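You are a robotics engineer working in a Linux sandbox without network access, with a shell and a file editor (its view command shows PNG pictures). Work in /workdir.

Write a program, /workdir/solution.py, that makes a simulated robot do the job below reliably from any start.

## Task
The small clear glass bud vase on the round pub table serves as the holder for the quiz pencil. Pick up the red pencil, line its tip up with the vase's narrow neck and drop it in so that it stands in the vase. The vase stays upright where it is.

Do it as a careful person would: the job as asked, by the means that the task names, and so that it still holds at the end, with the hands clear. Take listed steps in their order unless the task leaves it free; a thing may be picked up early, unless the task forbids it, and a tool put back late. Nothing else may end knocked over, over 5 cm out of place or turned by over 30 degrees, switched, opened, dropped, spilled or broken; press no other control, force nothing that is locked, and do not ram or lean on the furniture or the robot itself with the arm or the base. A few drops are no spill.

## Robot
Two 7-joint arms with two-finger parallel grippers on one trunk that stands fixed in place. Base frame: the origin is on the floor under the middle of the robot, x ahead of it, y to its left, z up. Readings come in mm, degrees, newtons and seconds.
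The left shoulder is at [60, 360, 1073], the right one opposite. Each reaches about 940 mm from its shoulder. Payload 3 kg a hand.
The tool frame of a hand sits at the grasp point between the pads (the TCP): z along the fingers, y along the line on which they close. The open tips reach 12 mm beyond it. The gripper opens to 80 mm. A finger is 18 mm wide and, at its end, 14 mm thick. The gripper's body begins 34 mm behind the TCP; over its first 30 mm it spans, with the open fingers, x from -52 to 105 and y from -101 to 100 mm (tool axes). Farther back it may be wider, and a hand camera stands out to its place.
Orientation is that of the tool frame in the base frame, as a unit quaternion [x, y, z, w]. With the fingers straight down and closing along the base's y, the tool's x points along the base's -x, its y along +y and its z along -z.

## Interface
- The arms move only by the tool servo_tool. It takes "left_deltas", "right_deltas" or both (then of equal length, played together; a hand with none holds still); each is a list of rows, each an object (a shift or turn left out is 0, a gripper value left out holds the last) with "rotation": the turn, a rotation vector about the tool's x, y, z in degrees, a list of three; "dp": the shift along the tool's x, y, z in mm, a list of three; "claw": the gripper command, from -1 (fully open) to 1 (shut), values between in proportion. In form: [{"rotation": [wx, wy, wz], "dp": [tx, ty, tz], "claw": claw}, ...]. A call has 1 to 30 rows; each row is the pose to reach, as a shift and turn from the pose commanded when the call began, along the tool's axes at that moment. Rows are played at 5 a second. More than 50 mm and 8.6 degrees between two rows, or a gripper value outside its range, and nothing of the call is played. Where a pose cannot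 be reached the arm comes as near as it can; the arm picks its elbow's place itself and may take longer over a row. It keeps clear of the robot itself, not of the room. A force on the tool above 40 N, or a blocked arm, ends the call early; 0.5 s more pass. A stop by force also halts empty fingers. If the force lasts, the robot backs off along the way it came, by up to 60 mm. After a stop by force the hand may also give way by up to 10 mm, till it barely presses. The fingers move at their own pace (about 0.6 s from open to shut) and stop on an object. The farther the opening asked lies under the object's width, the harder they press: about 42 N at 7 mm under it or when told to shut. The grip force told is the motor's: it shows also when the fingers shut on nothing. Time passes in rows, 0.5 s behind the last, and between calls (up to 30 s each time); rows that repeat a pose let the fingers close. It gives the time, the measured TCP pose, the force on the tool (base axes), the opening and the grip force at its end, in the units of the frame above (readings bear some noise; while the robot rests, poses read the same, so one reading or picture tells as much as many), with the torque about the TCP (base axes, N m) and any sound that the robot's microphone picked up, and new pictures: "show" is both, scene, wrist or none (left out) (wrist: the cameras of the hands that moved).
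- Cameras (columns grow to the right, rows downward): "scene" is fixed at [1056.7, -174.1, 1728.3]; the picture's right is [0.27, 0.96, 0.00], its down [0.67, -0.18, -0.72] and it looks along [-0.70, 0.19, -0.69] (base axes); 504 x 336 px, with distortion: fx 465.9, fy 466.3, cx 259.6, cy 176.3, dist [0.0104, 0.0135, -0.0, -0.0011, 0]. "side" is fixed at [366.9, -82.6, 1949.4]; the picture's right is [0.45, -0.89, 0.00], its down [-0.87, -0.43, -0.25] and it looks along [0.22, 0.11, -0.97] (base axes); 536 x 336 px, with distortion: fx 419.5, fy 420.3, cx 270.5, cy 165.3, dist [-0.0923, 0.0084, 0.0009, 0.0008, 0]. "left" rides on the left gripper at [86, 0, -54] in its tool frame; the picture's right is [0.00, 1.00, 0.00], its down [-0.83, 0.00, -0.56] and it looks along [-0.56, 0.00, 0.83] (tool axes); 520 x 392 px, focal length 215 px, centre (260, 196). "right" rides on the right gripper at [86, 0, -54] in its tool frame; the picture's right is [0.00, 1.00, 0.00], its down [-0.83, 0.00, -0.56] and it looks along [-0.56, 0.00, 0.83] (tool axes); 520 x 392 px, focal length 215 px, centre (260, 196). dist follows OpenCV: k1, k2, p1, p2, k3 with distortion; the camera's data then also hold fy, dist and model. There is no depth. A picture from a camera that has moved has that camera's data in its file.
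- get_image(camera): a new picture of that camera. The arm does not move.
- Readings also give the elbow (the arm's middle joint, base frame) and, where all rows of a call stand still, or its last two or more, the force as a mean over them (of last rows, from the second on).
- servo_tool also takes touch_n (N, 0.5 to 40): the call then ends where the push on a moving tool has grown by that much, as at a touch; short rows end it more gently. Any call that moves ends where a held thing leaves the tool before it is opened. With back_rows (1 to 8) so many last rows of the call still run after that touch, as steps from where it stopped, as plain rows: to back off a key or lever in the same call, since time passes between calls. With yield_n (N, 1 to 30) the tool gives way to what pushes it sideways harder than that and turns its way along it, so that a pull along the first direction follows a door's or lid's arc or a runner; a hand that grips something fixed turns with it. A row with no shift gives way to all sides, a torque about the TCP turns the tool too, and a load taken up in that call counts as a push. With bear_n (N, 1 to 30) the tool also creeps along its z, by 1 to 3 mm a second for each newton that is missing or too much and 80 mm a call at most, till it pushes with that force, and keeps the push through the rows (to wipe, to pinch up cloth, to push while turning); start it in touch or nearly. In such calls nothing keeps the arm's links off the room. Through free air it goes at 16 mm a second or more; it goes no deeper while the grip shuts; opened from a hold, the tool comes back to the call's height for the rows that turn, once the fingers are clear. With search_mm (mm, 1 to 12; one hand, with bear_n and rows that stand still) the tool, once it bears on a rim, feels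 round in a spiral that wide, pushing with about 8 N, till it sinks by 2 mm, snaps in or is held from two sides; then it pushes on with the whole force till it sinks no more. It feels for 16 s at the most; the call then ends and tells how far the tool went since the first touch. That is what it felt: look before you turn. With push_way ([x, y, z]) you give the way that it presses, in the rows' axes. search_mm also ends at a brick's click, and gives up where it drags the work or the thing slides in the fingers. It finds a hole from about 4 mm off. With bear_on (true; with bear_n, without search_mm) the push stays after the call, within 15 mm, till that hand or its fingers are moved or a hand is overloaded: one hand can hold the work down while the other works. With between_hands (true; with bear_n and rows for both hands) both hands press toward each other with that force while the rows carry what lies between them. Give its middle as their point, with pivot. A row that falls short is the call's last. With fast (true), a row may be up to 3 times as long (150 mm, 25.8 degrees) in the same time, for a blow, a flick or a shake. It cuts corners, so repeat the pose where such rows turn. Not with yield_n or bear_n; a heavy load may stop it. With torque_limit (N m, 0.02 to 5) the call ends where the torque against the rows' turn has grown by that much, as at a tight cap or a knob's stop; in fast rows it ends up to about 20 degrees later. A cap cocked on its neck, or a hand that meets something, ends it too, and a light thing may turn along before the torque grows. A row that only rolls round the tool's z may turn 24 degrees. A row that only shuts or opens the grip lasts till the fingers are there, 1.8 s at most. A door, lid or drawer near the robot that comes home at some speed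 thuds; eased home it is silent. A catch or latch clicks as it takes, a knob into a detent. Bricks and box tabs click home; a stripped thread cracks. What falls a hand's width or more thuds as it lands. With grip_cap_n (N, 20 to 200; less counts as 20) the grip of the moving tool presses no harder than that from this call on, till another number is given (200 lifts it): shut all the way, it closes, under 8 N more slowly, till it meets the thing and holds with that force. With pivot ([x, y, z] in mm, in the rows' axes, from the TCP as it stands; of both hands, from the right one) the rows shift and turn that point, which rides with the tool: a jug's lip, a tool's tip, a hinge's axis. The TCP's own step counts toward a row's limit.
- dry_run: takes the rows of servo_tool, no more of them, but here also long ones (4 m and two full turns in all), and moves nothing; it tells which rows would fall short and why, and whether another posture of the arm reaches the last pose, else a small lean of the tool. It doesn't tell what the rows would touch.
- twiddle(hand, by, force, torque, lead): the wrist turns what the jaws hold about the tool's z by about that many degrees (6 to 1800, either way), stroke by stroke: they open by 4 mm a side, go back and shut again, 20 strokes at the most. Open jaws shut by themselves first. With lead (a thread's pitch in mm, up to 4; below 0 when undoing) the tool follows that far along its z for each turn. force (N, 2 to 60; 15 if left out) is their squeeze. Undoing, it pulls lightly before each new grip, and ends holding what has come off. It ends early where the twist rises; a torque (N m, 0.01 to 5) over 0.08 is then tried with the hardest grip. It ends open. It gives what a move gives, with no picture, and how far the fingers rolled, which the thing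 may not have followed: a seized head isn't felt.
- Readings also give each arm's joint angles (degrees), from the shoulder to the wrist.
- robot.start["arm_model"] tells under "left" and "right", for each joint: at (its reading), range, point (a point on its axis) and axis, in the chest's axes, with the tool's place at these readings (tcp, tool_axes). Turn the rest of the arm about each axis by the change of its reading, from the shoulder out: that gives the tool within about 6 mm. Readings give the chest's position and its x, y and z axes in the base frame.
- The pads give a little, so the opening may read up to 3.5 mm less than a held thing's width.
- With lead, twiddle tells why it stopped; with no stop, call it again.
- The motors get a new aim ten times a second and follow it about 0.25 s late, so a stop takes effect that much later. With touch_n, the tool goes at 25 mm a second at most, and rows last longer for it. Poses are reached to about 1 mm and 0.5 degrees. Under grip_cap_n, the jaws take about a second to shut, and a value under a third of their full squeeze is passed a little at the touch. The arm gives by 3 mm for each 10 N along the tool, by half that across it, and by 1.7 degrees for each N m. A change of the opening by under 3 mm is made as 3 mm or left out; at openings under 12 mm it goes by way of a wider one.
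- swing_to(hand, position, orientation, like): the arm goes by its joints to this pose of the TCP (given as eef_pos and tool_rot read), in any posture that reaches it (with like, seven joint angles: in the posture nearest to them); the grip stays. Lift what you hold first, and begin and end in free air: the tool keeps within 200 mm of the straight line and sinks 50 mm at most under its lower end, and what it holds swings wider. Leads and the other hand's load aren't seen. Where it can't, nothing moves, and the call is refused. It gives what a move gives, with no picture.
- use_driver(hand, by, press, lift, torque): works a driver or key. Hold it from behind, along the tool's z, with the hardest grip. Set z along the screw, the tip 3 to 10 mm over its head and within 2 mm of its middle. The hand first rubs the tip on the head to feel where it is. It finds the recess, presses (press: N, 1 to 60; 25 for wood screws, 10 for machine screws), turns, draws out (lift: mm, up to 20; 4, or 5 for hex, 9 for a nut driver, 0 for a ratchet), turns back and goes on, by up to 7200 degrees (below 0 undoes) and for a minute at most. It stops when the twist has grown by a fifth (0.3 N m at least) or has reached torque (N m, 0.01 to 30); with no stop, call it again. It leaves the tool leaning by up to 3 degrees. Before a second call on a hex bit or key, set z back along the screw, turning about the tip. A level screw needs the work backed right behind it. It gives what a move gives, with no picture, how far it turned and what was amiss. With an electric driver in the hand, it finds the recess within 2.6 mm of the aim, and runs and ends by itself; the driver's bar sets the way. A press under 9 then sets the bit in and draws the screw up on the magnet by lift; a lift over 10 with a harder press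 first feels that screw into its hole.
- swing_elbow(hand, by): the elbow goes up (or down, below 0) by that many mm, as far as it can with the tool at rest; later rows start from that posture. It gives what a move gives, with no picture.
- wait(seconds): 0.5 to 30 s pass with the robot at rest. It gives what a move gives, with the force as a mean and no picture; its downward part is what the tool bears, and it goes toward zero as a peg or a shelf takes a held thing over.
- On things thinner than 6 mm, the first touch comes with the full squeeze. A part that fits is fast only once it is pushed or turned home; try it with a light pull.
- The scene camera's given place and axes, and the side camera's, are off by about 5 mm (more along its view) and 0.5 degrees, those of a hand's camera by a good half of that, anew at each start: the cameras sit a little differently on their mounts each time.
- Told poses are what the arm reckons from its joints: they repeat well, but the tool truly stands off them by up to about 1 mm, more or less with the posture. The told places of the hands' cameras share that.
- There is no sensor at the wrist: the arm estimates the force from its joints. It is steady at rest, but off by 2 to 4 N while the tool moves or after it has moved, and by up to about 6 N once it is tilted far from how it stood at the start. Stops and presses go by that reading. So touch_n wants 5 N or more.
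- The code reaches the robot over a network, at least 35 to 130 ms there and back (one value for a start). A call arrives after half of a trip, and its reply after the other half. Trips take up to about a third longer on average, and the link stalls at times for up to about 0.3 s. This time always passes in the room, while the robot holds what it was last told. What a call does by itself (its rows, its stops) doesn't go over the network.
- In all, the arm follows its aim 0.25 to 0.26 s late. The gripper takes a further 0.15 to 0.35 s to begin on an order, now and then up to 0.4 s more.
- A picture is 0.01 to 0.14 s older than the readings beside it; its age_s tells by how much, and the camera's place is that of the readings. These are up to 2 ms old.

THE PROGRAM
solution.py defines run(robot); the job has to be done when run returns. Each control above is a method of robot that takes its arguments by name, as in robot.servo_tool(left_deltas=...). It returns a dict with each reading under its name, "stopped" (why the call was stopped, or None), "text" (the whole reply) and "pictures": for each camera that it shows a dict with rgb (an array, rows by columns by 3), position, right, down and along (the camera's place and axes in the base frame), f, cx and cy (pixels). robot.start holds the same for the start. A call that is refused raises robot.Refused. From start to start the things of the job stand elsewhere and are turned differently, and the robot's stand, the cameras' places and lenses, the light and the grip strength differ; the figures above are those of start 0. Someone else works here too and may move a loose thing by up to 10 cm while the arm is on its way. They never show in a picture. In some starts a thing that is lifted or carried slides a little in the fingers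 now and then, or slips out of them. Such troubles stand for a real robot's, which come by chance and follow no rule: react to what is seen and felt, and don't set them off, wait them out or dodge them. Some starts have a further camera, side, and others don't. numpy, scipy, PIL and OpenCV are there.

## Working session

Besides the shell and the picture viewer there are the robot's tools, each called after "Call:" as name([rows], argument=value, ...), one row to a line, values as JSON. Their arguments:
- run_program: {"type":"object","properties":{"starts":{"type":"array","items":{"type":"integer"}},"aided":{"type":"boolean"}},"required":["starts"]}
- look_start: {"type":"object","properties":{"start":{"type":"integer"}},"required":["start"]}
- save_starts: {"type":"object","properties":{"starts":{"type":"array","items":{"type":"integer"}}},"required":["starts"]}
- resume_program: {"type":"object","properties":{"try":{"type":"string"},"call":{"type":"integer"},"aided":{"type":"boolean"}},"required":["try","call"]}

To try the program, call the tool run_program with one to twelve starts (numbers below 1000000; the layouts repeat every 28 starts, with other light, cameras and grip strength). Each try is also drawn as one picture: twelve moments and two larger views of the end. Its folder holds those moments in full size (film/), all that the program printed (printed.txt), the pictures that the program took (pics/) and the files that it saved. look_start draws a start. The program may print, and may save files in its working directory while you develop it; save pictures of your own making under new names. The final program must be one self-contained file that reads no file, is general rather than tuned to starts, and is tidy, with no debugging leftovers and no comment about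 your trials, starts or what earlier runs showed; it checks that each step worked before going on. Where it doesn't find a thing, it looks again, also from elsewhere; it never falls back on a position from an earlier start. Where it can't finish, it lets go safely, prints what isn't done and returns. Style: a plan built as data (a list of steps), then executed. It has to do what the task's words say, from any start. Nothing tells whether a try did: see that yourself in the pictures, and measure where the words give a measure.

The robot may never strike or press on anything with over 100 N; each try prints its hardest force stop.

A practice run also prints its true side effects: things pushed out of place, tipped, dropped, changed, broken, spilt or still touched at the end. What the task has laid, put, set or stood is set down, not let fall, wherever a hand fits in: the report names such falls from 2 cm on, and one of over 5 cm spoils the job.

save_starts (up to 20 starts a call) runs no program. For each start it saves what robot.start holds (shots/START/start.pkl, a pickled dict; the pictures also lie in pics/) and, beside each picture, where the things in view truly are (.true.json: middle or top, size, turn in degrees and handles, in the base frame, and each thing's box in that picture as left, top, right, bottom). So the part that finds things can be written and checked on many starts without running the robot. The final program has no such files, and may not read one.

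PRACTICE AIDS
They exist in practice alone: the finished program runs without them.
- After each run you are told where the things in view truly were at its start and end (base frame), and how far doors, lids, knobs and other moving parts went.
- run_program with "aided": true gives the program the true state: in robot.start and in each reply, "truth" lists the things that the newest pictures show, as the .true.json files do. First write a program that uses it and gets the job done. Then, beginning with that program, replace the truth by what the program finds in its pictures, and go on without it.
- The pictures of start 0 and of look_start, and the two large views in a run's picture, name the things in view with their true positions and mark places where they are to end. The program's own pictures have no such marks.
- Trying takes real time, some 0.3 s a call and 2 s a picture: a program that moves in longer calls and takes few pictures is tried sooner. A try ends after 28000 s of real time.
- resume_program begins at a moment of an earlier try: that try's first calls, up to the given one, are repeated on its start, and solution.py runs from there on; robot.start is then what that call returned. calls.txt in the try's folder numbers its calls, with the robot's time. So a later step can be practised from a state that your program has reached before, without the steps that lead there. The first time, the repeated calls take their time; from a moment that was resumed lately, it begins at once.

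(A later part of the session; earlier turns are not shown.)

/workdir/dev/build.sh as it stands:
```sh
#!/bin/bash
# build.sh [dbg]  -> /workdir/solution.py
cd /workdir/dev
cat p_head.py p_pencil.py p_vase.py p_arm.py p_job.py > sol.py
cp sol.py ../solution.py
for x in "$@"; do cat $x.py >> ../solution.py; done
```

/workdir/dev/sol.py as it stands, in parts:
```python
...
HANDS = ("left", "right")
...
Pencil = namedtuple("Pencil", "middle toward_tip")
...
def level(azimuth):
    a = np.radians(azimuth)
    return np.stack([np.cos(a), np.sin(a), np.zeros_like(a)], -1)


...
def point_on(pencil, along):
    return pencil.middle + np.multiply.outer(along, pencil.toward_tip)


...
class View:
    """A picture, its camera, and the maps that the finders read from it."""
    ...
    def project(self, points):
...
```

```bash
cd /workdir; cat dev/p_vase.py dev/p_arm.py
```

```text
# ---------------------------------------------------------------- finding the vase

def line_field(view):
    """Per pixel, how clearly a line or edge runs there, and which way (as a doubled angle)."""
    grey = cv2.GaussianBlur(np.log(view.rgb.mean(2) + 12), (0, 0), 1.0)
    gy, gx = np.gradient(grey)
    (gxy, gxx), gyy = np.gradient(gx), np.gradient(gy, axis=0)
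    energy = gx * gx + gy * gy + 2.5 * (gxx * gxx + gyy * gyy + 2 * gxy * gxy)
    field = np.dstack([gx * gx - gy * gy + 2.5 * (gxx * gxx - gyy * gyy), 2 * gx * gy + 5 * gxy * (gxx + gyy)])
    around = cv2.GaussianBlur(np.sqrt(energy), (0, 0), 6)
    field /= (energy + 2 * around ** 2 + 0.012 ** 2)[..., None]
    return field - cv2.GaussianBlur(field, (0, 0), 8)


def outline_match(view, field, feet):
    """How well the picture shows the bulb, the neck and the lip of a vase at each of these places."""
    def match(points, normals):
        values = view.sample(field, points)
        nx, ny = normals @ view.axes[0], normals @ view.axes[1]
        return (values[..., 0] * (nx * nx - ny * ny) + values[..., 1] * 2 * nx * ny) / (nx * nx + ny * ny + 1e-9)

    to_eye = view.eye - feet
    bearing = np.degrees(np.arctan2(to_eye[:, 1:2], to_eye[:, :1]))
    parts = []
    for heights in (np.arange(4, 80, 5.0), np.arange(82, 138, 8.0)):
        radii = np.interp(heights, *VASE_WALL.T)
        slopes = (np.interp(heights + 3, *VASE_WALL.T) - np.interp(heights - 3, *VASE_WALL.T)) / 6
        cosine = (radii + slopes * (to_eye[:, 2:] - heights)) / np.hypot(to_eye[:, :1], to_eye[:, 1:2])
        aside = np.degrees(np.arccos(np.clip(cosine, -1, 1)))
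        sides = [match(feet[:, None] + out * radii[:, None] + UP * heights[:, None], out - UP * slopes[:, None])
                 for out in (level(bearing + aside), level(bearing - aside))]
        parts.append(((sides[0] + sides[1]) * (np.abs(cosine) < 1)).mean(1) / 2)
    out = level(np.arange(0, 360, 15.0))
    lip = feet[:, None] + UP * LIP_HEIGHT + out * LIP_RADIUS
    parts.append(match(lip, np.cross(lip - view.eye, np.cross(UP, out))).mean(1))
    return np.stack(parts, 1)


def vase_evidence(view, grid):
    """A map over the table of how much this picture speaks for a vase standing there."""
    field = line_field(view)
    parts = np.vstack([outline_match(view, field, feet) for feet in np.array_split(grid.reshape(-1, 3), 12)])
    evidence = np.maximum(parts @ (0.25, 0.25, 0.5), 0).reshape(grid.shape[:2]).astype(np.float32) ** 2
    width = 2 * round(view.slack / GRID_STEP) + 1
    return cv2.dilate(evidence, cv2.getStructuringElement(cv2.MORPH_ELLIPSE, (width, width)))


def fit_lip(view, guess, slack):
    """The ray to the middle of the vase's lip near a guess, and how clearly the vase shows there."""
    sight = unit(guess - view.eye)
    across = unit(np.cross(sight, UP))
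    steps = np.arange(-slack, slack + 0.1, 0.5)
    lips = (guess + steps[:, None, None] * across + steps[:, None] * np.cross(across, sight)).reshape(-1, 3)
    match = outline_match(view, line_field(view), lips - UP * LIP_HEIGHT) @ (0.15, 0.25, 0.6)
    return lips[np.argmax(match)] - view.eye, match.max()


def find_lip(views, guess, slack):
    """The middle of the vase's lip from close pictures of two sides, or None."""
    fits = [fit_lip(view, guess, slack) for view in views]
    lip, miss = meet([view.eye for view in views], [ray for ray, _ in fits])
    return lip if miss < 4 and min(match for _, match in fits) > 0.14 else None


# ---------------------------------------------------------------- the arms

class Arm:
    """Kinematics of one arm, for arrays of postures."""

    def __init__(self, model, chest, chest_axes):
        self.start = np.array(model["at"], float)
        self.low, self.high = np.array(model["range"], float).T + ((7,), (-7,))
        self.low[3] = 34  # short of the stretched elbow
        self.points = chest + np.array(model["point"]) @ chest_axes
        self.axes = unit(np.array(model["axis"]) @ chest_axes)
        self.tool = Pose(chest + np.array(model["tcp"]) @ chest_axes,
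                         Rotation.from_matrix((np.array(model["tool_axes"]) @ chest_axes).T).as_matrix())

    def chain(self, joints):
        """The joints' places and axes, and the tool's pose."""
        turned, shift = np.tile(np.eye(3), (len(joints), 1, 1)), np.zeros((len(joints), 3))
        points, axes = [], []
        for point, axis, by in zip(self.points, self.axes, np.radians(joints - self.start).T):
            points.append(turned @ point + shift)
            axes.append(turned @ axis)
            turned = turned @ Rotation.from_rotvec(by[:, None] * axis).as_matrix()
            shift = points[-1] - turned @ point
        tool = Pose(turned @ self.tool.position + shift, turned @ self.tool.axes)
        return np.stack(points, 1), np.stack(axes, 1), tool

    def solve(self, goal, seeds, rounds=50):
        """Postures near the seeds that reach the goals, and which of them do."""
        joints = np.array(np.broadcast_to(seeds, (len(goal.position), 7)), float)
        for left in range(rounds, 0, -1):
            points, axes, tool = self.chain(joints)
            error = np.hstack([(goal.position - tool.position) / 300,
                               Rotation.from_matrix(goal.axes @ tool.axes.transpose(0, 2, 1)).as_rotvec()])
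            motion = np.concatenate([np.cross(axes, tool.position[:, None] - points) / 300, axes], 2)
            inverse = motion @ np.linalg.inv(motion.transpose(0, 2, 1) @ motion + 2e-3 * np.eye(6))
            ease = np.radians(self.start - joints) * (0.1, 0, 0.1, 0, 0, 0, 0) * (left > 15)
            step = ease + np.einsum("nij,nj->ni", inverse, error - np.einsum("nji,nj->ni", motion, ease))
            step *= np.minimum(1, 0.4 / (np.abs(step).max(1, keepdims=True) + 1e-9))
            joints = np.clip(joints + np.degrees(step), self.low, self.high)
        return joints, np.linalg.norm(error, axis=1) < 0.003

    def follow(self, poses, rolls=(-110, 0, 110)):
        """Postures along ways of poses, tried from several rolls of the wrist.

        Gives which way each result belongs to, and its postures (way, pose, joint).
        """
        count = len(poses[0].position)
        ways = np.tile(np.arange(count), len(rolls))
        joints = np.repeat([[*self.start[:6], roll - 20] for roll in rolls], count, 0)
        trail = np.zeros((len(ways), 0, 7))
        for k, pose in enumerate(poses):
            solved, good = self.solve(Pose(pose.position[ways], pose.axes[ways]), joints, 14 if k else 50)
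            if k:
                good &= np.abs(solved - joints).max(1) < 35
            ways, joints = ways[good], solved[good]
            trail = np.concatenate([trail[good], joints[:, None]], 1)
            if not len(ways):
                return ways, np.zeros((0, len(poses), 7))
        return ways, trail

    def strain(self, joints):
        """Grows as postures near the joints' limits."""
        return np.sum((2 * (joints - self.low) / (self.high - self.low) - 1) ** 6, -1)

    def balls(self, joints, opening, held=None):
        """Balls (x, y, z, radius) that cover the arm: links, then the hand, then fingers and pencil."""
        points, axes, tool = self.chain(joints)
        shoulder, elbow, wrist = points[:, 1], points[:, 3], points[:, 5]
        links = ([(shoulder + share * (elbow - shoulder), 75) for share in (0.3, 0.65, 1)]
                 + [(elbow + share * (wrist - elbow), 70) for share in (0.2, 0.4, 0.6, 0.8, 1)]
                 + [(wrist + axes[:, 5] * aside, 58) for aside in (-65, 65)])
        local = [*HAND_BALLS] + [(0, side * (opening / 2 + out), z, radius)
                                 for side in (-1, 1) for out, z, radius in ((7, 2, 12), (14, -20, 16))]
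        if held is not None:
            local += [(*point, 8) for point in point_on(held, np.linspace(ERASER_END, TIP_END, 10))]
        local = np.array(local)
        centres = np.concatenate([np.stack([centre for centre, _ in links], 1),
                                  tool.position[:, None] + local[:, :3] @ tool.axes.transpose(0, 2, 1)], 1)
        radii = np.concatenate([[radius for _, radius in links], local[:, 3]])
        return np.concatenate([centres, np.broadcast_to(radii[:, None], centres.shape[:2] + (1,))], 2)


FOREARM_ON, BODY = slice(4, None), slice(4, 10 + len(HAND_BALLS))
FINGERS_ON = slice(10 + len(HAND_BALLS), None)


def gap(balls, others):
    """For each posture's balls, the least distance to a set of other balls."""
    least = np.full(len(balls), np.inf)
    for other in others.reshape(-1, 4):
        least = np.minimum(least, (np.linalg.norm(balls[..., :3] - other[:3], axis=2) - balls[..., 3]).min(1) - other[3])
    return least


def lowest(balls):
    return (balls[..., 2] - balls[..., 3]).min(1)


class Rig:
    """The robot: its readings, its pictures and its moves."""

    def __init__(self, robot):
        self.robot, self.now = robot, robot.start
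        chest, chest_axes = np.array(self.now["chest position"]), np.array(self.now["chest axes"])
        self.arms = {hand: Arm(self.now["arm_model"][hand], chest, chest_axes) for hand in HANDS}
        self.fixed_cameras = [name for name in self.now["pictures"] if name not in HANDS]
        self.held = dict.fromkeys(HANDS)
        self.free_height = min(self.pose(hand).position[2] for hand in HANDS) - 40
        self.rest = {hand: self.rest_posture(hand) for hand in HANDS}
        self.random = np.random.default_rng(0)

    def rest_posture(self, hand):
        arm = self.arms[hand]
        place = arm.points[0] + (350, 0, 310)
        return arm.solve(Pose(place[None], np.diag([-1.0, 1.0, -1.0])[None]), arm.start)[0][0]

    def pose(self, hand):
        return Pose(np.array(self.now[hand + "_eef_pos"], float),
                    Rotation.from_quat(self.now[hand + "_tool_rot"]).as_matrix())

    def joints(self, hand):
        return np.array(self.now[hand + "_joint angles"], float)

    def opening(self, hand):
        return self.now[hand + "_width"]

    def balls(self, hand, joints=None):
        joints = self.joints(hand) if joints is None else joints
        return self.arms[hand].balls(joints.reshape(-1, 7), self.opening(hand), self.held[hand])

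    def look(self, camera):
        return View(self.robot.get_image(camera=camera)["pictures"][camera], camera in HANDS)

    def servo(self, hand, rows, **options):
        self.now = self.robot.servo_tool(**{hand + "_deltas": rows}, **options)

    def grip(self, hand, opening):
        self.servo(hand, [{"claw": 1 - 2 * opening / FULL_OPENING}] * 3)

    def play(self, hand, poses, **options):
        """Lead the tool through these poses, one a row."""
        here = self.pose(hand)
        self.servo(hand, [{"dp": ((pose.position - here.position) @ here.axes).tolist(),
                           "rotation": Rotation.from_matrix(here.axes.T @ pose.axes).as_rotvec(degrees=True).tolist()}
                          for pose in poses], **options)

    def check_arrival(self, hand, goal, tolerance):
        if np.linalg.norm(self.pose(hand).position - goal.position) > tolerance:
            raise Setback(f"the {hand} hand did not reach its goal ({self.now['stopped']})")

    def glide(self, hand, goal, step=25.0, touch=None):
        """Go straight to a pose, in rows of this length. Tells whether a touch ended the move."""
        here = self.pose(hand)
        twist = Rotation.from_matrix(here.axes.T @ goal.axes).magnitude()
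        count = max(np.linalg.norm(goal.position - here.position) / step, np.degrees(twist) / 4)
        shares = np.linspace(0, 1, int(np.clip(np.ceil(count), 2, 30)) + 1)[1:]
        self.play(hand, [blend(here, goal, share) for share in shares], **({"touch_n": touch} if touch else {}))
        if touch and self.now["stopped"]:
            return True
        self.check_arrival(hand, goal, 6)
        return False

    def swing_room(self, hand, joints):
        """The room to spare in these postures: above all that stands on the table, and off the other arm."""
        balls = self.balls(hand, joints)
        return np.minimum(lowest(balls[:, FOREARM_ON]) - self.free_height, gap(balls, self.balls(OTHER[hand])) - 35)

    def route(self, hand, goal):
        """Postures to pass on a clear way to a goal, or None."""
        arm, start = self.arms[hand], self.joints(hand)
        shares = np.linspace(0, 1, 14)[:, None]
        needed = min(0, *self.swing_room(hand, np.array([start, goal]))) - 3

        def clear(a, b):
            joints = a[:, None] + shares * (b - a)[:, None]
            return self.swing_room(hand, joints).reshape(len(joints), -1).min(1) > needed

        if clear(start[None], goal[None])[0]:
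            return [goal]
        for spread in (8, 16, 30):
            base = start + self.random.uniform(0, 1, (200, 1)) * (goal - start)
            base += self.random.uniform(0, spread / 30, (200, 1)) * (self.rest[hand] - base)
            vias = np.clip(base + self.random.normal(0, spread, (200, 7)), arm.low, arm.high)
            vias = vias[clear(start[None], vias) & clear(vias, goal[None])]
            if len(vias):
                return [min(vias, key=lambda v: np.linalg.norm(v - start) + np.linalg.norm(v - goal)), goal]
        return None

    def swing(self, hand, goal):
        """Go to a posture by the joints, in short legs that keep to the planned way."""
        route = self.route(hand, goal)
        if route is None:
            raise Setback(f"there is no clear way for the {hand} arm")
        for target in route:
            start = self.joints(hand)
            legs = int(np.ceil((np.abs(target - start).max() - 1) / 60))
            for k in range(1, legs + 1):
                self.swing_leg(hand, start + (target - start) * k / legs)

    def swing_leg(self, hand, joints):
        """One leg of a swing; where the robot declines to swing, the tool is led along the same way."""
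        tools = self.arms[hand].chain(np.linspace(self.joints(hand), joints, 21)[1:])[2]
        way = [Pose(*pose) for pose in zip(*tools)]
        try:
            self.now = self.robot.swing_to(hand=hand, position=way[-1].position.tolist(), like=joints.tolist(),
                                           orientation=Rotation.from_matrix(way[-1].axes).as_quat().tolist())
        except self.robot.Refused:
            self.play(hand, way)
        self.check_arrival(hand, way[-1], 12)

    def park(self, hand):
        self.swing(hand, self.rest[hand])

    def viewpoints(self, hand, target, others, distances=(190, 230, 280, 340)):
        """Postures from which the hand's camera sees a point, clear of these balls: azimuths, joints, costs."""
        azimuth, pitch, distance, roll = np.array(list(itertools.product(
            np.arange(-120, 121, 10.0), (38, 50), distances, (0, 90, 180, 270)))).T
        sight = level(azimuth) * np.cos(np.radians(pitch))[:, None] - UP * np.sin(np.radians(pitch))[:, None]
        right = Rotation.from_rotvec(sight * roll[:, None], degrees=True).apply(level(azimuth + 90))
        axes = np.stack([right, np.cross(sight, right), sight], 2) @ CAMERA_AXES
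        eyes = target - sight * distance[:, None]
        arm = self.arms[hand]
        ways, trail = arm.follow([Pose(eyes - axes @ CAMERA_PLACE, axes)], rolls=(-60, 60))
        joints = trail[:, 0]
        balls = arm.balls(joints, FULL_OPENING)
        good = (gap(balls, others) > 45) & (lowest(balls[:, FOREARM_ON]) > self.free_height + 5)
        shares = np.linspace(0, 0.8, 9)[:, None]
        sight_lines = eyes[ways, None] + shares * (target - eyes[ways])[:, None]
        good &= gap(np.dstack([sight_lines, np.zeros(sight_lines.shape[:2])]), others) > 12
        cost = (arm.strain(joints) + distance[ways] / 60 + np.abs(joints - self.rest[hand]).max(1) / 100
                - np.minimum(gap(balls, others), 90) / 50)
        return azimuth[ways][good], joints[good], cost[good]

    def stereo_postures(self, hand, target, others):
        """Two postures that show a point from well different sides, or None."""
        azimuth, joints, cost = self.viewpoints(hand, target, others)
        sine = np.abs(np.sin(np.radians(azimuth[:, None] - azimuth)))
        travel = np.abs(joints[:, None] - joints).max(2)
        total = np.where(sine > 0.55, cost[:, None] + cost + 4 / np.maximum(sine, 0.1) + travel / 60, np.inf)
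        if not np.isfinite(total).any():
            return None
        return joints[list(np.unravel_index(np.argmin(total), total.shape))]

    def look_from(self, hand, postures):
        """The hand's pictures from these postures, the nearest first."""
        views = []
        for joints in sorted(postures, key=lambda joints: np.abs(joints - self.joints(hand)).max()):
            self.swing(hand, joints)
            views.append(self.look(hand))
        return views
```

```bash
cd /workdir; cat dev/p_job.py; cat dev/dbg.py
```

```text
# ---------------------------------------------------------------- the job

class Job:
    """What is known of the table, and the steps that do the job."""

    def __init__(self, robot):
        self.rig = Rig(robot)
        self.views = [View(picture, name in HANDS) for name, picture in robot.start["pictures"].items()]
        self.table = self.lip = self.pencil = None
        self.hand = self.visit = self.watch = None
        self.in_neck = self.done = False

    # ------------------------------------------------------------ looking

    def look_afresh(self, hands):
        for hand in hands:
            self.rig.park(hand)
        self.views = [self.rig.look(camera) for camera in self.rig.fixed_cameras + list(hands)]

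    def look_around(self, hands, round_):
        """Add wide pictures of another part of the table."""
        rig = self.rig
        ahead, aside = ((720, 60), (520, 120), (850, 0), (680, 280))[round_ % 4]
        for hand in hands:
            target = np.array([ahead, SIDE[hand] * aside, rig.free_height - 170])
            _, joints, cost = rig.viewpoints(hand, target, rig.balls(OTHER[hand]), distances=(420, 500))
            if len(joints):
                self.views += rig.look_from(hand, [joints[np.argmin(cost)]])
                rig.park(hand)

    def set_table(self, height):
        self.table = height
        self.rig.free_height = height + LIP_HEIGHT + 12

    def locate_vase(self, hands):
        """Rank places by the vase's outline in all pictures, and go and look at the best till one holds."""
        rig = self.rig
        x, y = np.meshgrid(np.arange(340, 1020, GRID_STEP), np.arange(-420, 420, GRID_STEP))
        grid = np.dstack([x, y, np.full_like(x, self.table)])
        evidence, counted = np.zeros(x.shape), 0
        for round_ in range(8):
            evidence += sum(vase_evidence(view, grid) for view in self.views[counted:])
            counted = len(self.views)
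            guess = grid.reshape(-1, 3)[np.argmax(evidence)] + UP * LIP_HEIGHT
            for hand in sorted(hands, key=lambda hand: -SIDE[hand] * guess[1]):
                postures = rig.stereo_postures(hand, guess, rig.balls(OTHER[hand]))
                if postures is not None:
                    self.views += rig.look_from(hand, postures)
                    self.lip = find_lip(self.views[-2:], guess, 14)
                    if self.lip is not None:
                        return
                    rig.park(hand)
                    break
            evidence[np.hypot(x - guess[0], y - guess[1]) < 9] = -np.inf
            if round_ % 2:
                self.look_around(hands, round_ // 2)
        raise Setback("the vase was not found")

    def vase_balls(self):
        heights = np.arange(15, 150, 15.0)
        return np.array([(*self.lip[:2], self.table + z, np.interp(z, *VASE_WALL.T) + 3) for z in heights])

    def vase_is_in_place(self, view):
        ray, match = fit_lip(view, self.lip, 10)
        return match > 0.14

    # ------------------------------------------------------------ planning

    def visits(self, hand, pencils, grips):
        """Ways down to lying pencils with the fingers round them, each with its cost."""
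        rig, arm = self.rig, self.rig.arms[hand]
        options, bottoms, tops = [], [], []
        for pencil, (grip_at, held) in itertools.product(pencils, grips):
            jaws = np.cross(pencil.toward_tip, UP) * np.sign(held.toward_tip[0])
            bottom = holding(held, pencil, jaws)
            inward = unit((arm.points[0] - bottom.position) * (1, 1, 0))
            for back, aside in ((0, 0), (60, 0), (110, 0), (160, 0), (110, -40), (110, 40)):
                options.append((grip_at, held, back))
                bottoms.append(bottom)
                top = bottom.position + back * turn(UP, aside) @ inward
                tops.append(np.append(top[:2], rig.free_height + 30))
        bottom = Pose(np.array([b.position for b in bottoms]), np.array([b.axes for b in bottoms]))
        near, top = raised(bottom, APPROACH), Pose(np.array(tops), bottom.axes)
        poses = [bottom] + [blend(near, top, share) for share in np.linspace(0, 1, 6)]
        ways, trails = arm.follow(poses)
        parked = rig.balls(OTHER[hand], rig.rest[OTHER[hand]])
        found = []
        for way, trail in zip(ways, trails):
            grip_at, held, back = options[way]
            balls = arm.balls(trail, PICK_OPENING, held)
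            room = gap(balls, self.vase_balls()).min()
            if (room > 10 and gap(balls[-3:], parked).min() > 25 and lowest(balls[:, BODY]).min() > self.table + 18
                    and lowest(balls[-1:, FOREARM_ON])[0] > rig.free_height):
                cost = arm.strain(trail).max() + back / 200 + abs(held.toward_tip[2]) * 2 + 40 / min(room, 80)
                found.append((cost, Visit(hand, grip_at, held, [Pose(p.position[way], p.axes[way]) for p in poses], trail)))
        return found

    def insertion(self, hand, held):
        """The posture over the vase for a pencil held so, and the other hand's two lookouts; or None."""
        rig, arm = self.rig, self.rig.arms[hand]
        jaws = level(np.arange(0, 360, 10.0))
        heights = np.linspace(HOVER, VASE_FLOOR + LAST_DROP - LIP_HEIGHT, 5)
        poses = [holding(held, Pencil(self.lip + UP * (TIP_END + height), -UP), jaws) for height in heights]
        ways, trails = arm.follow(poses)
        if not len(ways):
            return None
        cost = (arm.strain(trails).max(1) + SIDE[hand] * poses[0].axes[ways, 1, 2]
                + np.abs(trails[:, 0] - rig.rest[hand]).max(1) / 150)
        tried = 0
        for trail in trails[np.argsort(cost)]:
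            balls = arm.balls(trail, FULL_OPENING)
            if (gap(balls[:, BODY], self.vase_balls()).min() > 10 and lowest(balls[:, BODY]).min() > self.table + 25
                    and gap(balls[:1], rig.balls(OTHER[hand], rig.rest[OTHER[hand]]))[0] > 25):
                watch = rig.stereo_postures(OTHER[hand], self.lip + UP * 20, balls[:3])
                tried += 1
                if watch is not None or tried == 4:
                    return watch is not None and (trail[0], watch) or None
        return None

    def grips(self, places):
        """Ways to hold a lying pencil: where along it, on which side the camera is, and how the tool leans."""
        grips = []
        for grip_at, camera_side, lean in itertools.product(places, (1, -1), (0, 12, -12, 22, -22)):
            sine, cosine = np.sin(np.radians(lean)), np.cos(np.radians(lean))
            toward_tip, down = np.array([camera_side * cosine, 0, sine]), np.array([-camera_side * sine, 0, cosine])
            depth = FINGER_REACH * cosine + FINGER_HALF_WIDTH * abs(sine) - PENCIL_RADIUS
            place = down * depth + toward_tip * FINGER_REACH * sine
            grips.append((grip_at, Pencil(place - grip_at * toward_tip, toward_tip)))
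        return grips

    def pick_for_vase(self, pencil):
        """The easiest way to take the pencil so that it can go into the vase, or None."""
        grips = self.grips([GRIP_AT])
        found = [option for hand in HANDS for option in self.visits(hand, [pencil], grips)]
        refuted = set()
        for _, visit in sorted(found, key=lambda option: option[0]):
            key = (visit.hand, id(visit.held))
            if key not in refuted and self.insertion(visit.hand, visit.held):
                return visit
            refuted.add(key)
        return None

    def free_spots(self):
        """Places in front of the robot where a pencil would lie well clear of the vase."""
        spots = [Pencil(np.array([x, y, self.table + PENCIL_RADIUS]), level(heading))
                 for x in (620, 680) for y in (-120, -40, 40, 120) for heading in (-50, 0, 50)]
        along = np.linspace(ERASER_END, TIP_END, 9)
        return [s for s in spots if np.linalg.norm((point_on(s, along) - self.lip)[:, :2], axis=1).min() > 140]

    def put_downs(self, hand, grip_at, held):
        found = self.visits(hand, self.free_spots(), [(grip_at, held)])
        start = self.pencil.middle
        return [visit for _, visit in sorted(
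            found, key=lambda option: option[0] + np.linalg.norm(option[1].poses[0].position - start) / 200)]

    # ------------------------------------------------------------ handling

    def holds_pencil(self):
        return self.hand is not None and 3 < self.rig.opening(self.hand) < 11

    def check_grip(self):
        if not self.holds_pencil():
            raise Setback("the pencil is not in the fingers")

    def release(self, opening):
        self.rig.grip(self.hand, opening)
        self.rig.held[self.hand] = None

    def go_down(self, visit):
        """Go to the top of a visit, make sure of the vase, and come down to just above the table."""
        rig, other = self.rig, OTHER[visit.hand]
        rig.park(other)
        rig.swing(visit.hand, visit.joints[-1])
        _, joints, cost = rig.viewpoints(other, self.lip, rig.arms[visit.hand].balls(visit.joints[::2], PICK_OPENING))
        if len(joints) and not self.vase_is_in_place(rig.look_from(other, [joints[np.argmin(cost)]])[0]):
            raise Setback("the vase is no longer where it stood")
        self.visit = visit
        rig.glide(visit.hand, visit.poses[1])

    def touch_table(self, hand, pose):
        """Lower the fingers till they rest on the table."""
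        rig = self.rig
        for _ in range(3):
            before = rig.pose(hand).position[2]
            touched = rig.glide(hand, raised(pose, -7), step=3, touch=6)
            height = rig.pose(hand).position[2]
            if not touched:
                raise Setback("the fingers found no table")
            if height - pose.position[2] < 1.5 or before - height < 0.8:
                self.set_table(self.table + height - pose.position[2])
                return
        raise Setback("the fingers were stopped above the table")

    def go_up(self):
        rig, visit = self.rig, self.visit
        here = rig.pose(visit.hand)
        below = visit.poses[1].position[2] - here.position[2]
        if below > 3:
            rig.glide(visit.hand, raised(here, below), step=8)
        rig.glide(visit.hand, visit.poses[-1], step=16)
        self.visit = None

    def take(self, visit):
        rig, hand = self.rig, visit.hand
        self.hand = hand
        rig.grip(hand, PICK_OPENING)
        self.go_down(visit)
        rig.glide(hand, raised(self.aim_at_pencil(visit), 14), step=5, touch=10)
        self.touch_table(hand, self.aim_at_pencil(visit))
        rig.grip(hand, 0)
        self.check_grip()
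        rig.held[hand] = visit.held
        self.go_up()
        self.check_grip()

    def aim_at_pencil(self, visit):
        """The tool's pose round the pencil, by a new picture from just above it."""
        pencil = recheck_pencil(self.rig.look(visit.hand), self.pencil, visit.grip_at)
        if pencil is None:
            raise Setback("the pencil is no longer where it lay")
        self.pencil = pencil
        return holding(visit.held, pencil, np.cross(pencil.toward_tip, UP) * np.sign(visit.held.toward_tip[0]))

    def put_down(self, visit):
        rig, hand = self.rig, visit.hand
        self.go_down(visit)
        self.check_grip()
        self.touch_table(hand, visit.poses[0])
        self.pencil = in_room(rig.pose(hand), visit.held)
        self.release(PICK_OPENING)
        self.go_up()

    def upright_at(self, height):
        """The tool's pose that has the held pencil on the vase's axis, its tip this far over the lip."""
        upright = Pencil(self.lip + UP * (TIP_END + height), -UP)
        return holding(self.rig.held[self.hand], upright, self.rig.pose(self.hand).axes[:, 1])

    def measure(self):
        """Find lip and pencil in the other hand's two pictures; gives how far the pencil's axis misses the lip."""
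        rig, hand = self.rig, self.hand
        views = rig.look_from(OTHER[hand], self.watch)
        self.check_grip()
        pose = rig.pose(hand)
        pencil = find_held(views, in_room(pose, rig.held[hand]), pose.position + 9 * pose.axes[:, 2], pose.axes[:, 1])
        if pencil is None:
            raise Setback("the pencil was not seen in the fingers")
        rig.held[hand] = in_hand(pose, pencil)
        lip = find_lip(views, self.lip, 10)
        if lip is None:
            return None
        self.lip = lip
        return np.linalg.norm(np.cross(lip - pencil.middle, pencil.toward_tip)), angle(pencil.toward_tip, -UP)

    # ------------------------------------------------------------ the steps

    def find_things(self):
        for round_ in range(5):
            self.pencil = find_pencil(self.views, self.table)
            if self.pencil is not None or round_ == 4:
                break
            self.look_around(HANDS, round_)
        if self.pencil is None:
            raise Setback("the pencil was not found on the table")
        first_look = self.table is None
        if first_look:
            self.set_table(self.pencil.middle[2] - PENCIL_RADIUS)
        self.locate_vase(HANDS)
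        if first_look:
            self.set_table(self.lip[2] - LIP_HEIGHT)
        self.pencil = find_pencil(self.views, self.table) or self.pencil

    def make_reachable(self):
        self.plan = self.pick_for_vase(self.pencil)
        if self.plan is not None:
            return
        grips = self.grips([-55, -25, 0, 25, 55])
        found = [option for hand in HANDS for option in self.visits(hand, [self.pencil], grips)]
        for _, pick in sorted(found, key=lambda option: option[0] + abs(option[1].grip_at) / 100)[:12]:
            for place in self.put_downs(pick.hand, pick.grip_at, pick.held)[:4]:
                if self.pick_for_vase(in_room(place.poses[0], pick.held)) is not None:
                    self.take(pick)
                    self.put_down(place)
                    self.plan = self.pick_for_vase(self.pencil)
                    if self.plan is None:
                        raise Setback("the pencil still lies out of reach")
                    return
        raise Setback("no hand can take the pencil where it lies")

    def pick_up(self):
        self.take(self.plan)

    def carry(self):
        rig = self.rig
        plan = self.insertion(self.hand, rig.held[self.hand])
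        if plan is None:
            raise Setback("the pencil cannot be brought over the vase as it is held")
        posture, self.watch = plan
        rig.park(OTHER[self.hand])
        rig.grip(OTHER[self.hand], FULL_OPENING)
        rig.swing(self.hand, posture)
        self.check_grip()

    def line_up(self):
        for _ in range(7):
            result = self.measure()
            if result is None:
                self.look_afresh([OTHER[self.hand]])
                self.locate_vase([OTHER[self.hand]])
                self.carry()
            elif result[1] > 8:
                self.carry()
            elif result[0] < 1.5 and result[1] < 1.2:
                return
            else:
                self.rig.glide(self.hand, self.upright_at(HOVER), step=4)
        raise Setback("the tip could not be lined up with the neck")

    def lower(self):
        rig = self.rig
        self.in_neck, self.hover_height = True, rig.pose(self.hand).position[2]
        for height in (10, -10, -35, -60, -85, -110, VASE_FLOOR + LAST_DROP - LIP_HEIGHT):
            if rig.glide(self.hand, self.upright_at(height), step=5, touch=10):
                raise Setback("the pencil met something on its way down")
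            self.check_grip()
            if height in (-10, -60):
                self.measure()

    def let_go(self):
        self.release(50)
        self.leave_neck()

    def leave_neck(self):
        here = self.rig.pose(self.hand)
        self.rig.glide(self.hand, raised(here, self.hover_height - here.position[2]), step=12)
        self.in_neck = False

    def stands_in_vase(self):
        views = self.rig.look_from(OTHER[self.hand], self.watch)
        return find_lip(views, self.lip, 8) is not None and all(shows_standing(view, self.lip) for view in views)

    def check_result(self):
        if not self.stands_in_vase():
            raise Setback("the pencil is not seen standing in the vase")

    def clear_hands(self):
        for hand in HANDS:
            self.rig.park(hand)

    def recover(self):
        """Get clear of table and vase after a setback; gives the steps that are left to do."""
        rig = self.rig
        if self.hand is not None and not self.holds_pencil():
            self.release(PICK_OPENING)
        if self.visit is not None:
            self.go_up()
        if self.in_neck:
            self.leave_neck()
        if self.holds_pencil():
            self.look_afresh([OTHER[self.hand]])
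            self.locate_vase([OTHER[self.hand]])
            return INSERT + FINISH
        if self.watch is not None and self.stands_in_vase():
            return FINISH[1:]
        self.watch = None
        self.look_afresh(HANDS)
        return PLAN


FETCH = [
    ("find the pencil and the vase", Job.find_things),
    ("lay the pencil where its eraser end can be taken", Job.make_reachable),
    ("pick up the pencil", Job.pick_up),
]
INSERT = [
    ("carry it upright over the vase", Job.carry),
    ("line its tip up with the neck", Job.line_up),
    ("lower it into the vase", Job.lower),
    ("let go of it", Job.let_go),
]
FINISH = [
    ("check that it stands in the vase", Job.check_result),
    ("take the hands away", Job.clear_hands),
]
PLAN = FETCH + INSERT + FINISH


def run(robot):
    job, steps = Job(robot), PLAN
    for attempt in range(ATTEMPTS):
        name = "get clear"
        try:
            if attempt:
                steps = job.recover()
            for name, step in steps:
                step(job)
            print("The pencil stands in the vase.")
            return
        except (Setback, robot.Refused) as trouble:
            print(f"Could not {name}: {trouble}.")


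# ======================= development wrapper =======================
import pickle, time, traceback
_LOG = []
_run = run
def _truth(reply):
    return {t['name']: t for t in reply.get('truth', []) or [] if 'centre' in t}
class _Spy:
    def __init__(s, robot):
        s.r = robot; s.start = robot.start; s.Refused = robot.Refused; s.now = robot.start; s.truth = _truth(robot.start); s.n = 0; s.step = ''
        for c, p in robot.start['pictures'].items():
            _LOG.append(dict(n=0, cam=c, pic=p, truth=dict(s.truth), step='start', now={k: v for k, v in s.now.items() if k not in ('pictures', 'text', 'truth')}))
    def __getattr__(s, name):
        f = getattr(s.r, name)
        def call(**kw):
            s.n += 1
            try: r = f(**kw)
            except s.r.Refused as e:
                print('   REFUSED', s.n, name, e, {k: np.round(v, 1) if k != 'hand' and 'deltas' not in k else '' for k, v in kw.items()}); raise
            if 'left_eef_pos' in r: s.now = r
            if r.get('stopped') and 'as much as was asked' not in r['stopped']: print('   stop', s.n, r['stopped'][:110], s.now['left_eef_pos'], s.now['right_eef_pos'])
            for k in r:
                if 'sound' in k or 'hear' in k: print('   SOUND', s.n, k, r[k])
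            t = _truth(r)
            for k in ('bud vase',):
                if k in t and k in s.truth and np.linalg.norm(np.subtract(t[k]['centre'], s.truth[k]['centre'])) > 1.5:
                    print('   MOVED', s.n, s.now['time'], k, s.truth[k]['centre'], '->', t[k]['centre'], t[k]['tilt'])
            if 'pencil' in t and 'pencil' in s.truth and _JOB and all(h is None for h in _JOB[0].rig.held.values()) and np.linalg.norm(np.subtract(t['pencil']['centre'], s.truth['pencil']['centre'])) > 2.5:
                print('   PENCIL', s.n, s.now['time'], s.truth['pencil']['centre'], '->', t['pencil']['centre'], t['pencil']['yaw'], t['pencil']['tilt'])
            s.truth.update(t)
            for c, p in (r.get('pictures') or {}).items():
                j = _JOB[0] if _JOB else None
                _LOG.append(dict(n=s.n, cam=c, pic=p, truth=dict(s.truth), fresh=list(t), step=s.step, now={k: v for k, v in s.now.items() if k not in ('pictures', 'text', 'truth')},
                                 lip=j and j.lip, hand=j and j.hand, held=j and j.hand and j.rig.held[j.hand] and tuple(j.rig.held[j.hand]), pencil=j and j.pencil and tuple(j.pencil), table=j and j.table))
            return r
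        return call
_JOB = []
_init = Job.__init__
def _new(self, robot):
    _init(self, robot); _JOB.append(self)
Job.__init__ = _new
def _wrap(name, f):
    def g(job):
        spy = job.rig.robot; spy.step = f.__name__; t = time.process_time()
        try: return f(job)
        finally: print(f'[{spy.n:3d} t={spy.now["time"]:.0f} cpu {time.process_time()-t:.0f}] {f.__name__}', job.hand, 'table', job.table and round(job.table, 1), 'lip', job.lip is not None and job.lip.round(1), 'pencil', job.pencil is not None and job.pencil.middle.round(1))
    return g
for _l in (FETCH, INSERT, FINISH): _l[:] = [(n, _wrap(n, f)) for n, f in _l]
PLAN = FETCH + INSERT + FINISH
_fit_lip = fit_lip
def fit_lip(view, guess, slack):
    r = _fit_lip(view, guess, slack); print(f'      lip match {r[1]:.2f}'); return r
_measure = Job.measure
def _m(job, *a, **k):
    r = _measure(job, *a, **k); spy = job.rig.robot; T = spy.truth; h = job.rig.held[job.hand]
    txt = ''
    if 'pencil' in T and h is not None:
        p = in_room(job.rig.pose(job.hand), h)
        txt = f" true p-v {np.subtract(T['pencil']['centre'], T['bud vase']['centre']) - (0, 0, 74)} tilt {T['pencil']['tilt']} est {(p.middle - job.lip).round(1)}"
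    print('   measure', spy.n, r is not None and np.round(r, 1), 'held', h and (h.middle.round(1), h.toward_tip.round(3)), txt)
    return r
Job.measure = _m
def run(robot):
    np.set_printoptions(suppress=True, linewidth=200)
    try: _run(_Spy(robot))
    finally: pickle.dump(_LOG, open('log.pkl', 'wb'))
```

```bash
cd /workdir; cat runs/008_start2/printed.txt | cut -c1-200 | head -50; echo; grep -v "lip match" runs/008_start6/printed.txt | cut -c1-220
```

```text
      lip match 0.37
      lip match 0.25
[  5 t=8 cpu 3] find_things None table 1062.6 lip [ 546.4   -6.9 1211.6] pencil [ 698.7  -66.1 1066.4]
[  5 t=8 cpu 1] make_reachable None table 1062.6 lip [ 546.4   -6.9 1211.6] pencil [ 698.7  -66.1 1066.4]
      lip match 0.16
   PENCIL 11 21.3 [696.0, -64.0, 1070.0] -> [678.0, -124.0, 1070.0] -58.0 28
   PENCIL 12 21.3 [678.0, -124.0, 1070.0] -> [676.0, -131.0, 1070.0] -58.0 39
[ 12 t=21 cpu 1] pick_up right table 1062.6 lip [ 546.4   -6.9 1211.6] pencil [ 698.7  -66.1 1066.4]
Could not pick up the pencil: the pencil is no longer where it lay.
   PENCIL 13 22.6 [676.0, -131.0, 1070.0] -> [667.0, -156.0, 1070.0] -59.0 36
      lip match 0.23
      lip match 0.39
[ 25 t=39 cpu 3] find_things right table 1062.6 lip [ 547.2   -8.7 1216. ] pencil [ 671.  -159.3 1066.4]
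[ 25 t=39 cpu 1] make_reachable right table 1062.6 lip [ 547.2   -8.7 1216. ] pencil [ 671.  -159.3 1066.4]
      lip match 0.18
[ 35 t=52 cpu 1] pick_up right table 1062.6 lip [ 547.2   -8.7 1216. ] pencil [ 678.5 -171.1 1066.4]
Could not pick up the pencil: the pencil is no longer where it lay.
      lip match 0.21
      lip match 0.37
[ 49 t=71 cpu 3] find_things right table 1062.6 lip [ 547.5   -8.4 1215.3] pencil [ 671.1 -159.3 1066.4]
[ 49 t=71 cpu 1] make_reachable right table 1062.6 lip [ 547.5   -8.4 1215.3] pencil [ 671.1 -159.3 1066.4]
      lip match 0.18
[ 59 t=85 cpu 1] pick_up right table 1062.6 lip [ 547.5   -8.4 1215.3] pencil [ 679.  -170.9 1066.4]
Could not pick up the pencil: the pencil is no longer where it lay.
      lip match 0.19
      lip match 0.41
[ 73 t=103 cpu 3] find_things right table 1062.6 lip [ 547.7   -7.1 1214. ] pencil [ 671.4 -159.1 1066.4]
[ 73 t=103 cpu 1] make_reachable right table 1062.6 lip [ 547.7   -7.1 1214. ] pencil [ 671.4 -159.1 1066.4]
      lip match 0.24
[ 83 t=117 cpu 1] pick_up right table 1062.6 lip [ 547.7   -7.1 1214. ] pencil [ 677.9 -171.5 1066.4]
Could not pick up the pencil: the pencil is no longer where it lay.
      lip match 0.20
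      lip match 0.39
[ 97 t=135 cpu 2] find_things right table 1062.6 lip [ 547.6   -6.6 1214. ] pencil [ 671.5 -159.1 1066.4]
[ 97 t=135 cpu 1] make_reachable right table 1062.6 lip [ 547.6   -6.6 1214. ] pencil [ 671.5 -159.1 1066.4]
      lip match 0.24
[106 t=148 cpu 1] pick_up right table 1062.6 lip [ 547.6   -6.6 1214. ] pencil [ 678.8 -171.1 1066.4]
Could not pick up the pencil: the pencil is no longer where it lay.
      lip match 0.19
      lip match 0.41
[120 t=167 cpu 3] find_things right table 1062.6 lip [ 547.5   -6.5 1213.6] pencil [ 671.4 -159.3 1066.4]
[120 t=167 cpu 1] make_reachable right table 1062.6 lip [ 547.5   -6.5 1213.6] pencil [ 671.4 -159.3 1066.4]
      lip match 0.21
[130 t=181 cpu 1] pick_up right table 1062.6 lip [ 547.5   -6.5 1213.6] pencil [ 679.1 -171.  1066.4]
Could not pick up the pencil: the pencil is no longer where it lay.
      lip match 0.21
      lip match 0.40
[144 t=198 cpu 3] find_things right table 1062.6 lip [ 548.1   -7.  1214.4] pencil [ 671.3 -158.9 1066.4]
[144 t=198 cpu 1] make_reachable right table 1062.6 lip [ 548.1   -7.  1214.4] pencil [ 671.3 -158.9 1066.4]
      lip match 0.22

[  5 t=8 cpu 3] find_things None table 1066.2 lip [ 856.9 -108.6 1215.2] pencil [ 820.6   46.  1070. ]
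   PENCIL 18 28.8 [823.0, 43.0, 1070.0] -> [826.0, 44.0, 1070.0] 121.0 24
[ 30 t=52 cpu 4] make_reachable left table 1066.1 lip [ 856.9 -108.6 1215.2] pencil [ 680.    40.3 1070. ]
   PENCIL 44 73.9 [678.0, 40.0, 1070.0] -> [681.0, 38.0, 1070.0] 50.0 3
[ 46 t=78 cpu 1] pick_up right table 1066.1 lip [ 856.9 -108.6 1215.2] pencil [ 681.1   37.4 1070. ]
   REFUSED 50 swing_to it found no way there; nothing moved {'hand': '', 'position': array([ 721.1,   42.2, 1330.9]), 'like': array([17.7, 29.4,  8.2, 55.1, 41.1, 68.6, 36.7]), 'orientation': array([ 0.1,  0.9,  0.4, -0.
   stop 51 stopped in row 13 (right hand): the held thing left the tool; the commanded pose is now the measured one [409.9, 360.5, 1383.3] [678.9, 44.1, 1289.6]
   SOUND 51 heard thud
[ 51 t=87 cpu 1] carry right table 1066.1 lip [ 856.9 -108.6 1215.2] pencil [ 681.1   37.4 1070. ]
Could not carry it upright over the vase: the right hand did not reach its goal (stopped in row 13 (right hand): the held thing left the tool; the commanded pose is now the measured one).
   REFUSED 53 swing_to it found no way there; nothing moved {'hand': '', 'position': array([ 749.7,    0.4, 1350.3]), 'like': array([16. , 24. ,  5.9, 64.2, 48.7, 57.1, 49. ]), 'orientation': array([-0.3,  0.8, -0.5, -0.
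   stop 54 stopped in row 15 (left hand): the force on the tool passed its limit at 50 N (the readings are from after the [648.3, 108.4, 1383.0] [692.8, 24.5, 1287.8]
Could not get clear: the left hand did not reach its goal (stopped in row 15 (left hand): the force on the tool passed its limit at 50 N (the readings are from after the stop) (hand on the other arm); the commanded pose 
   REFUSED 56 swing_to it found no way there; nothing moved {'hand': '', 'position': array([ 749.7,    0.4, 1350.3]), 'like': array([16. , 24. ,  5.9, 64.2, 48.7, 57.1, 49. ]), 'orientation': array([-0.3,  0.8, -0.5, -0.
   stop 57 stopped in row 8 (left hand): the force on the tool passed its limit at 45 N (the readings are from after the  [671.5, 77.1, 1381.2] [701.3, 8.2, 1287.4]
Could not get clear: the left hand did not reach its goal (stopped in row 8 (left hand): the force on the tool passed its limit at 45 N (the readings are from after the stop) (hand on the other arm); the commanded pose i
   REFUSED 59 swing_to it found no way there; nothing moved {'hand': '', 'position': array([ 749.7,    0.4, 1350.3]), 'like': array([16. , 24. ,  5.9, 64.2, 48.7, 57.1, 49. ]), 'orientation': array([-0.3,  0.8, -0.5, -0.
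   stop 60 stopped in row 14 (left hand): the force on the tool passed its limit at 41 N (the readings are from after the [715.2, 42.7, 1382.1] [714.4, -6.7, 1276.6]
Could not get clear: the left hand did not reach its goal (stopped in row 14 (left hand): the force on the tool passed its limit at 41 N (the readings are from after the stop) (hand on the other arm); the commanded pose 
   REFUSED 62 swing_to it found no way there; nothing moved {'hand': '', 'position': array([ 749.7,    0.4, 1350.3]), 'like': array([16. , 24. ,  5.9, 64.2, 48.7, 57.1, 49. ]), 'orientation': array([-0.3,  0.8, -0.5, -0.
   REFUSED 65 swing_to it found no way there; nothing moved {'hand': '', 'position': array([ 818.7,  107.8, 1355.1]), 'like': array([ 5.2, 37.4,  1.1, 51.3, 85. , 74.1, 92.5]), 'orientation': array([ 0.6, -0.5,  0.5,  0.
[ 80 t=129 cpu 3] find_things right table 1066.1 lip [ 866.8 -113.1 1213.8] pencil [ 683.4   94.5 1069.9]
[ 80 t=129 cpu 1] make_reachable right table 1066.1 lip [ 866.8 -113.1 1213.8] pencil [ 683.4   94.5 1069.9]
   PENCIL 89 142.3 [684.0, 90.0, 1070.0] -> [687.0, 88.0, 1070.0] 53.0 23
[ 91 t=146 cpu 1] pick_up right table 1066.3 lip [ 866.8 -113.1 1213.8] pencil [ 687.4   87.  1069.9]
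   REFUSED 93 swing_to it found no way there; nothing moved {'hand': '', 'position': array([ 708.8,   45.7, 1327.3]), 'like': array([17. , 26.2,  9.9, 60.6, 40.8, 66.5, 38. ]), 'orientation': array([ 0.2,  0.9,  0.4, -0.
[ 95 t=156 cpu 1] carry right table 1066.3 lip [ 866.8 -113.1 1213.8] pencil [ 687.4   87.  1069.9]
   REFUSED 96 swing_to it found no way there; nothing moved {'hand': '', 'position': array([ 759.6,   -4. , 1348.9]), 'like': array([16.1, 27. ,  6.1, 60. , 47.7, 57.9, 50.2]), 'orientation': array([-0.3,  0.8, -0.5, -0.
   measure 100 [9.  0.2] held (array([-73.3,   0.1,   6.6]), array([-1., -0., -0.]))  true p-v [  9.  -1. 110.] tilt 90 est [  8.6  -0.1 101.4]
   measure 105 [1.6 0.7] held (array([-72.4,  -1.8,   6.9]), array([-1.   ,  0.011, -0.007]))  true p-v [  0.  -1. 121.] tilt 90 est [ -1.6   1.  113.6]
   measure 109 [0.3 0.5] held (array([-72.9,  -0.5,   6.3]), array([-1., -0.,  0.]))  true p-v [  1.  -2. 119.] tilt 90 est [  0.6  -1.1 111.2]
[109 t=170 cpu 0] line_up right table 1066.3 lip [ 857.1 -114.2 1214.9] pencil [ 687.4   87.  1069.9]
   measure 115 [0.6 0. ] held (array([-73.4,   0.5,   6.5]), array([-1., -0.,  0.]))  true p-v [ 1. -1. 84.] tilt 90 est [ 0.4 -0.4 75.6]
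   measure 121 [0.9 0. ] held (array([-75.5,   0.2,   6.2]), array([-1., -0.,  0.]))  true p-v [ 1. -1. 34.] tilt 90 est [-0.2  0.9 23.9]
[124 t=188 cpu 0] lower right table 1066.3 lip [ 857.6 -115.1 1214.4] pencil [ 687.4   87.  1069.9]
[126 t=193 cpu 0] let_go right table 1066.3 lip [ 857.6 -115.1 1214.4] pencil [ 687.4   87.  1069.9]
[130 t=196 cpu 0] check_result right table 1066.3 lip [ 857.6 -115.1 1214.4] pencil [ 687.4   87.  1069.9]
[133 t=203 cpu 0] clear_hands right table 1066.3 lip [ 857.6 -115.1 1214.4] pencil [ 687.4   87.  1069.9]
The pencil stands in the vase.
```

```bash
cd /workdir; cat > dev/lg.py <<'EOF'
import pickle, sys, numpy as np, cv2
sys.path.insert(0,'/workdir/dev')
from sol import *
np.set_printoptions(suppress=True, linewidth=200, precision=2)
def load(run): return pickle.load(open(f'/workdir/runs/{run}/log.pkl','rb'))
def V(e): return View(e['pic'], e['cam'] in HANDS)
def tp(e):
    t=e['truth']['pencil']; return Pencil(np.array(t['centre'],float), level(t['yaw']))
def draw(e, pts=(), scale=2, col=(0,255,0)):
    v=V(e); im=cv2.resize(e['pic']['rgb'],None,fx=scale,fy=scale,interpolation=cv2.INTER_CUBIC)
    for p in pts:
        u=(v.project(np.array(p,float))+0.5)*scale-0.5
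        cv2.circle(im,tuple(int(round(x)) for x in u),2,col,-1)
    return im
def save(name, ims, cols=2):
    h=max(i.shape[0] for i in ims); w=max(i.shape[1] for i in ims)
    rows=(len(ims)+cols-1)//cols
    S=np.zeros((rows*h,cols*w,3),np.uint8)
    for k,i in enumerate(ims): S[k//cols*h:k//cols*h+i.shape[0],k%cols*w:k%cols*w+i.shape[1]]=i
    cv2.imwrite(name,S[...,::-1])
EOF
cd dev; ./build.sh dbg; python3 -c "
from lg import *
L=load('008_start2')
ims=[]
for e in L:
    if e['step']=='pick_up' and e['cam']==e['hand'] and 25<e['n']<40:
        p=Pencil(*e['pencil']); print(e['n'],e['cam'],p,tp(e), e['now'][e['cam']+'_eef_pos'])
        ims.append(draw(e,point_on(p,np.array([-86,-64,0,68,86.])),1.5))
save('a.png',ims)
"
```

```text
33 right Pencil(middle=array([ 670.98, -159.27, 1066.42]), toward_tip=array([ 0.52, -0.85,  0.  ])) Pencil(middle=array([ 667., -156., 1070.]), toward_tip=array([ 0.52, -0.86,  0.  ])) [637.9, -104.3, 1105.0]
35 right Pencil(middle=array([ 678.51, -171.07, 1066.42]), toward_tip=array([ 0.51, -0.86,  0.  ])) Pencil(middle=array([ 667., -156., 1070.]), toward_tip=array([ 0.52, -0.86,  0.  ])) [645.8, -116.9, 1089.3]
```

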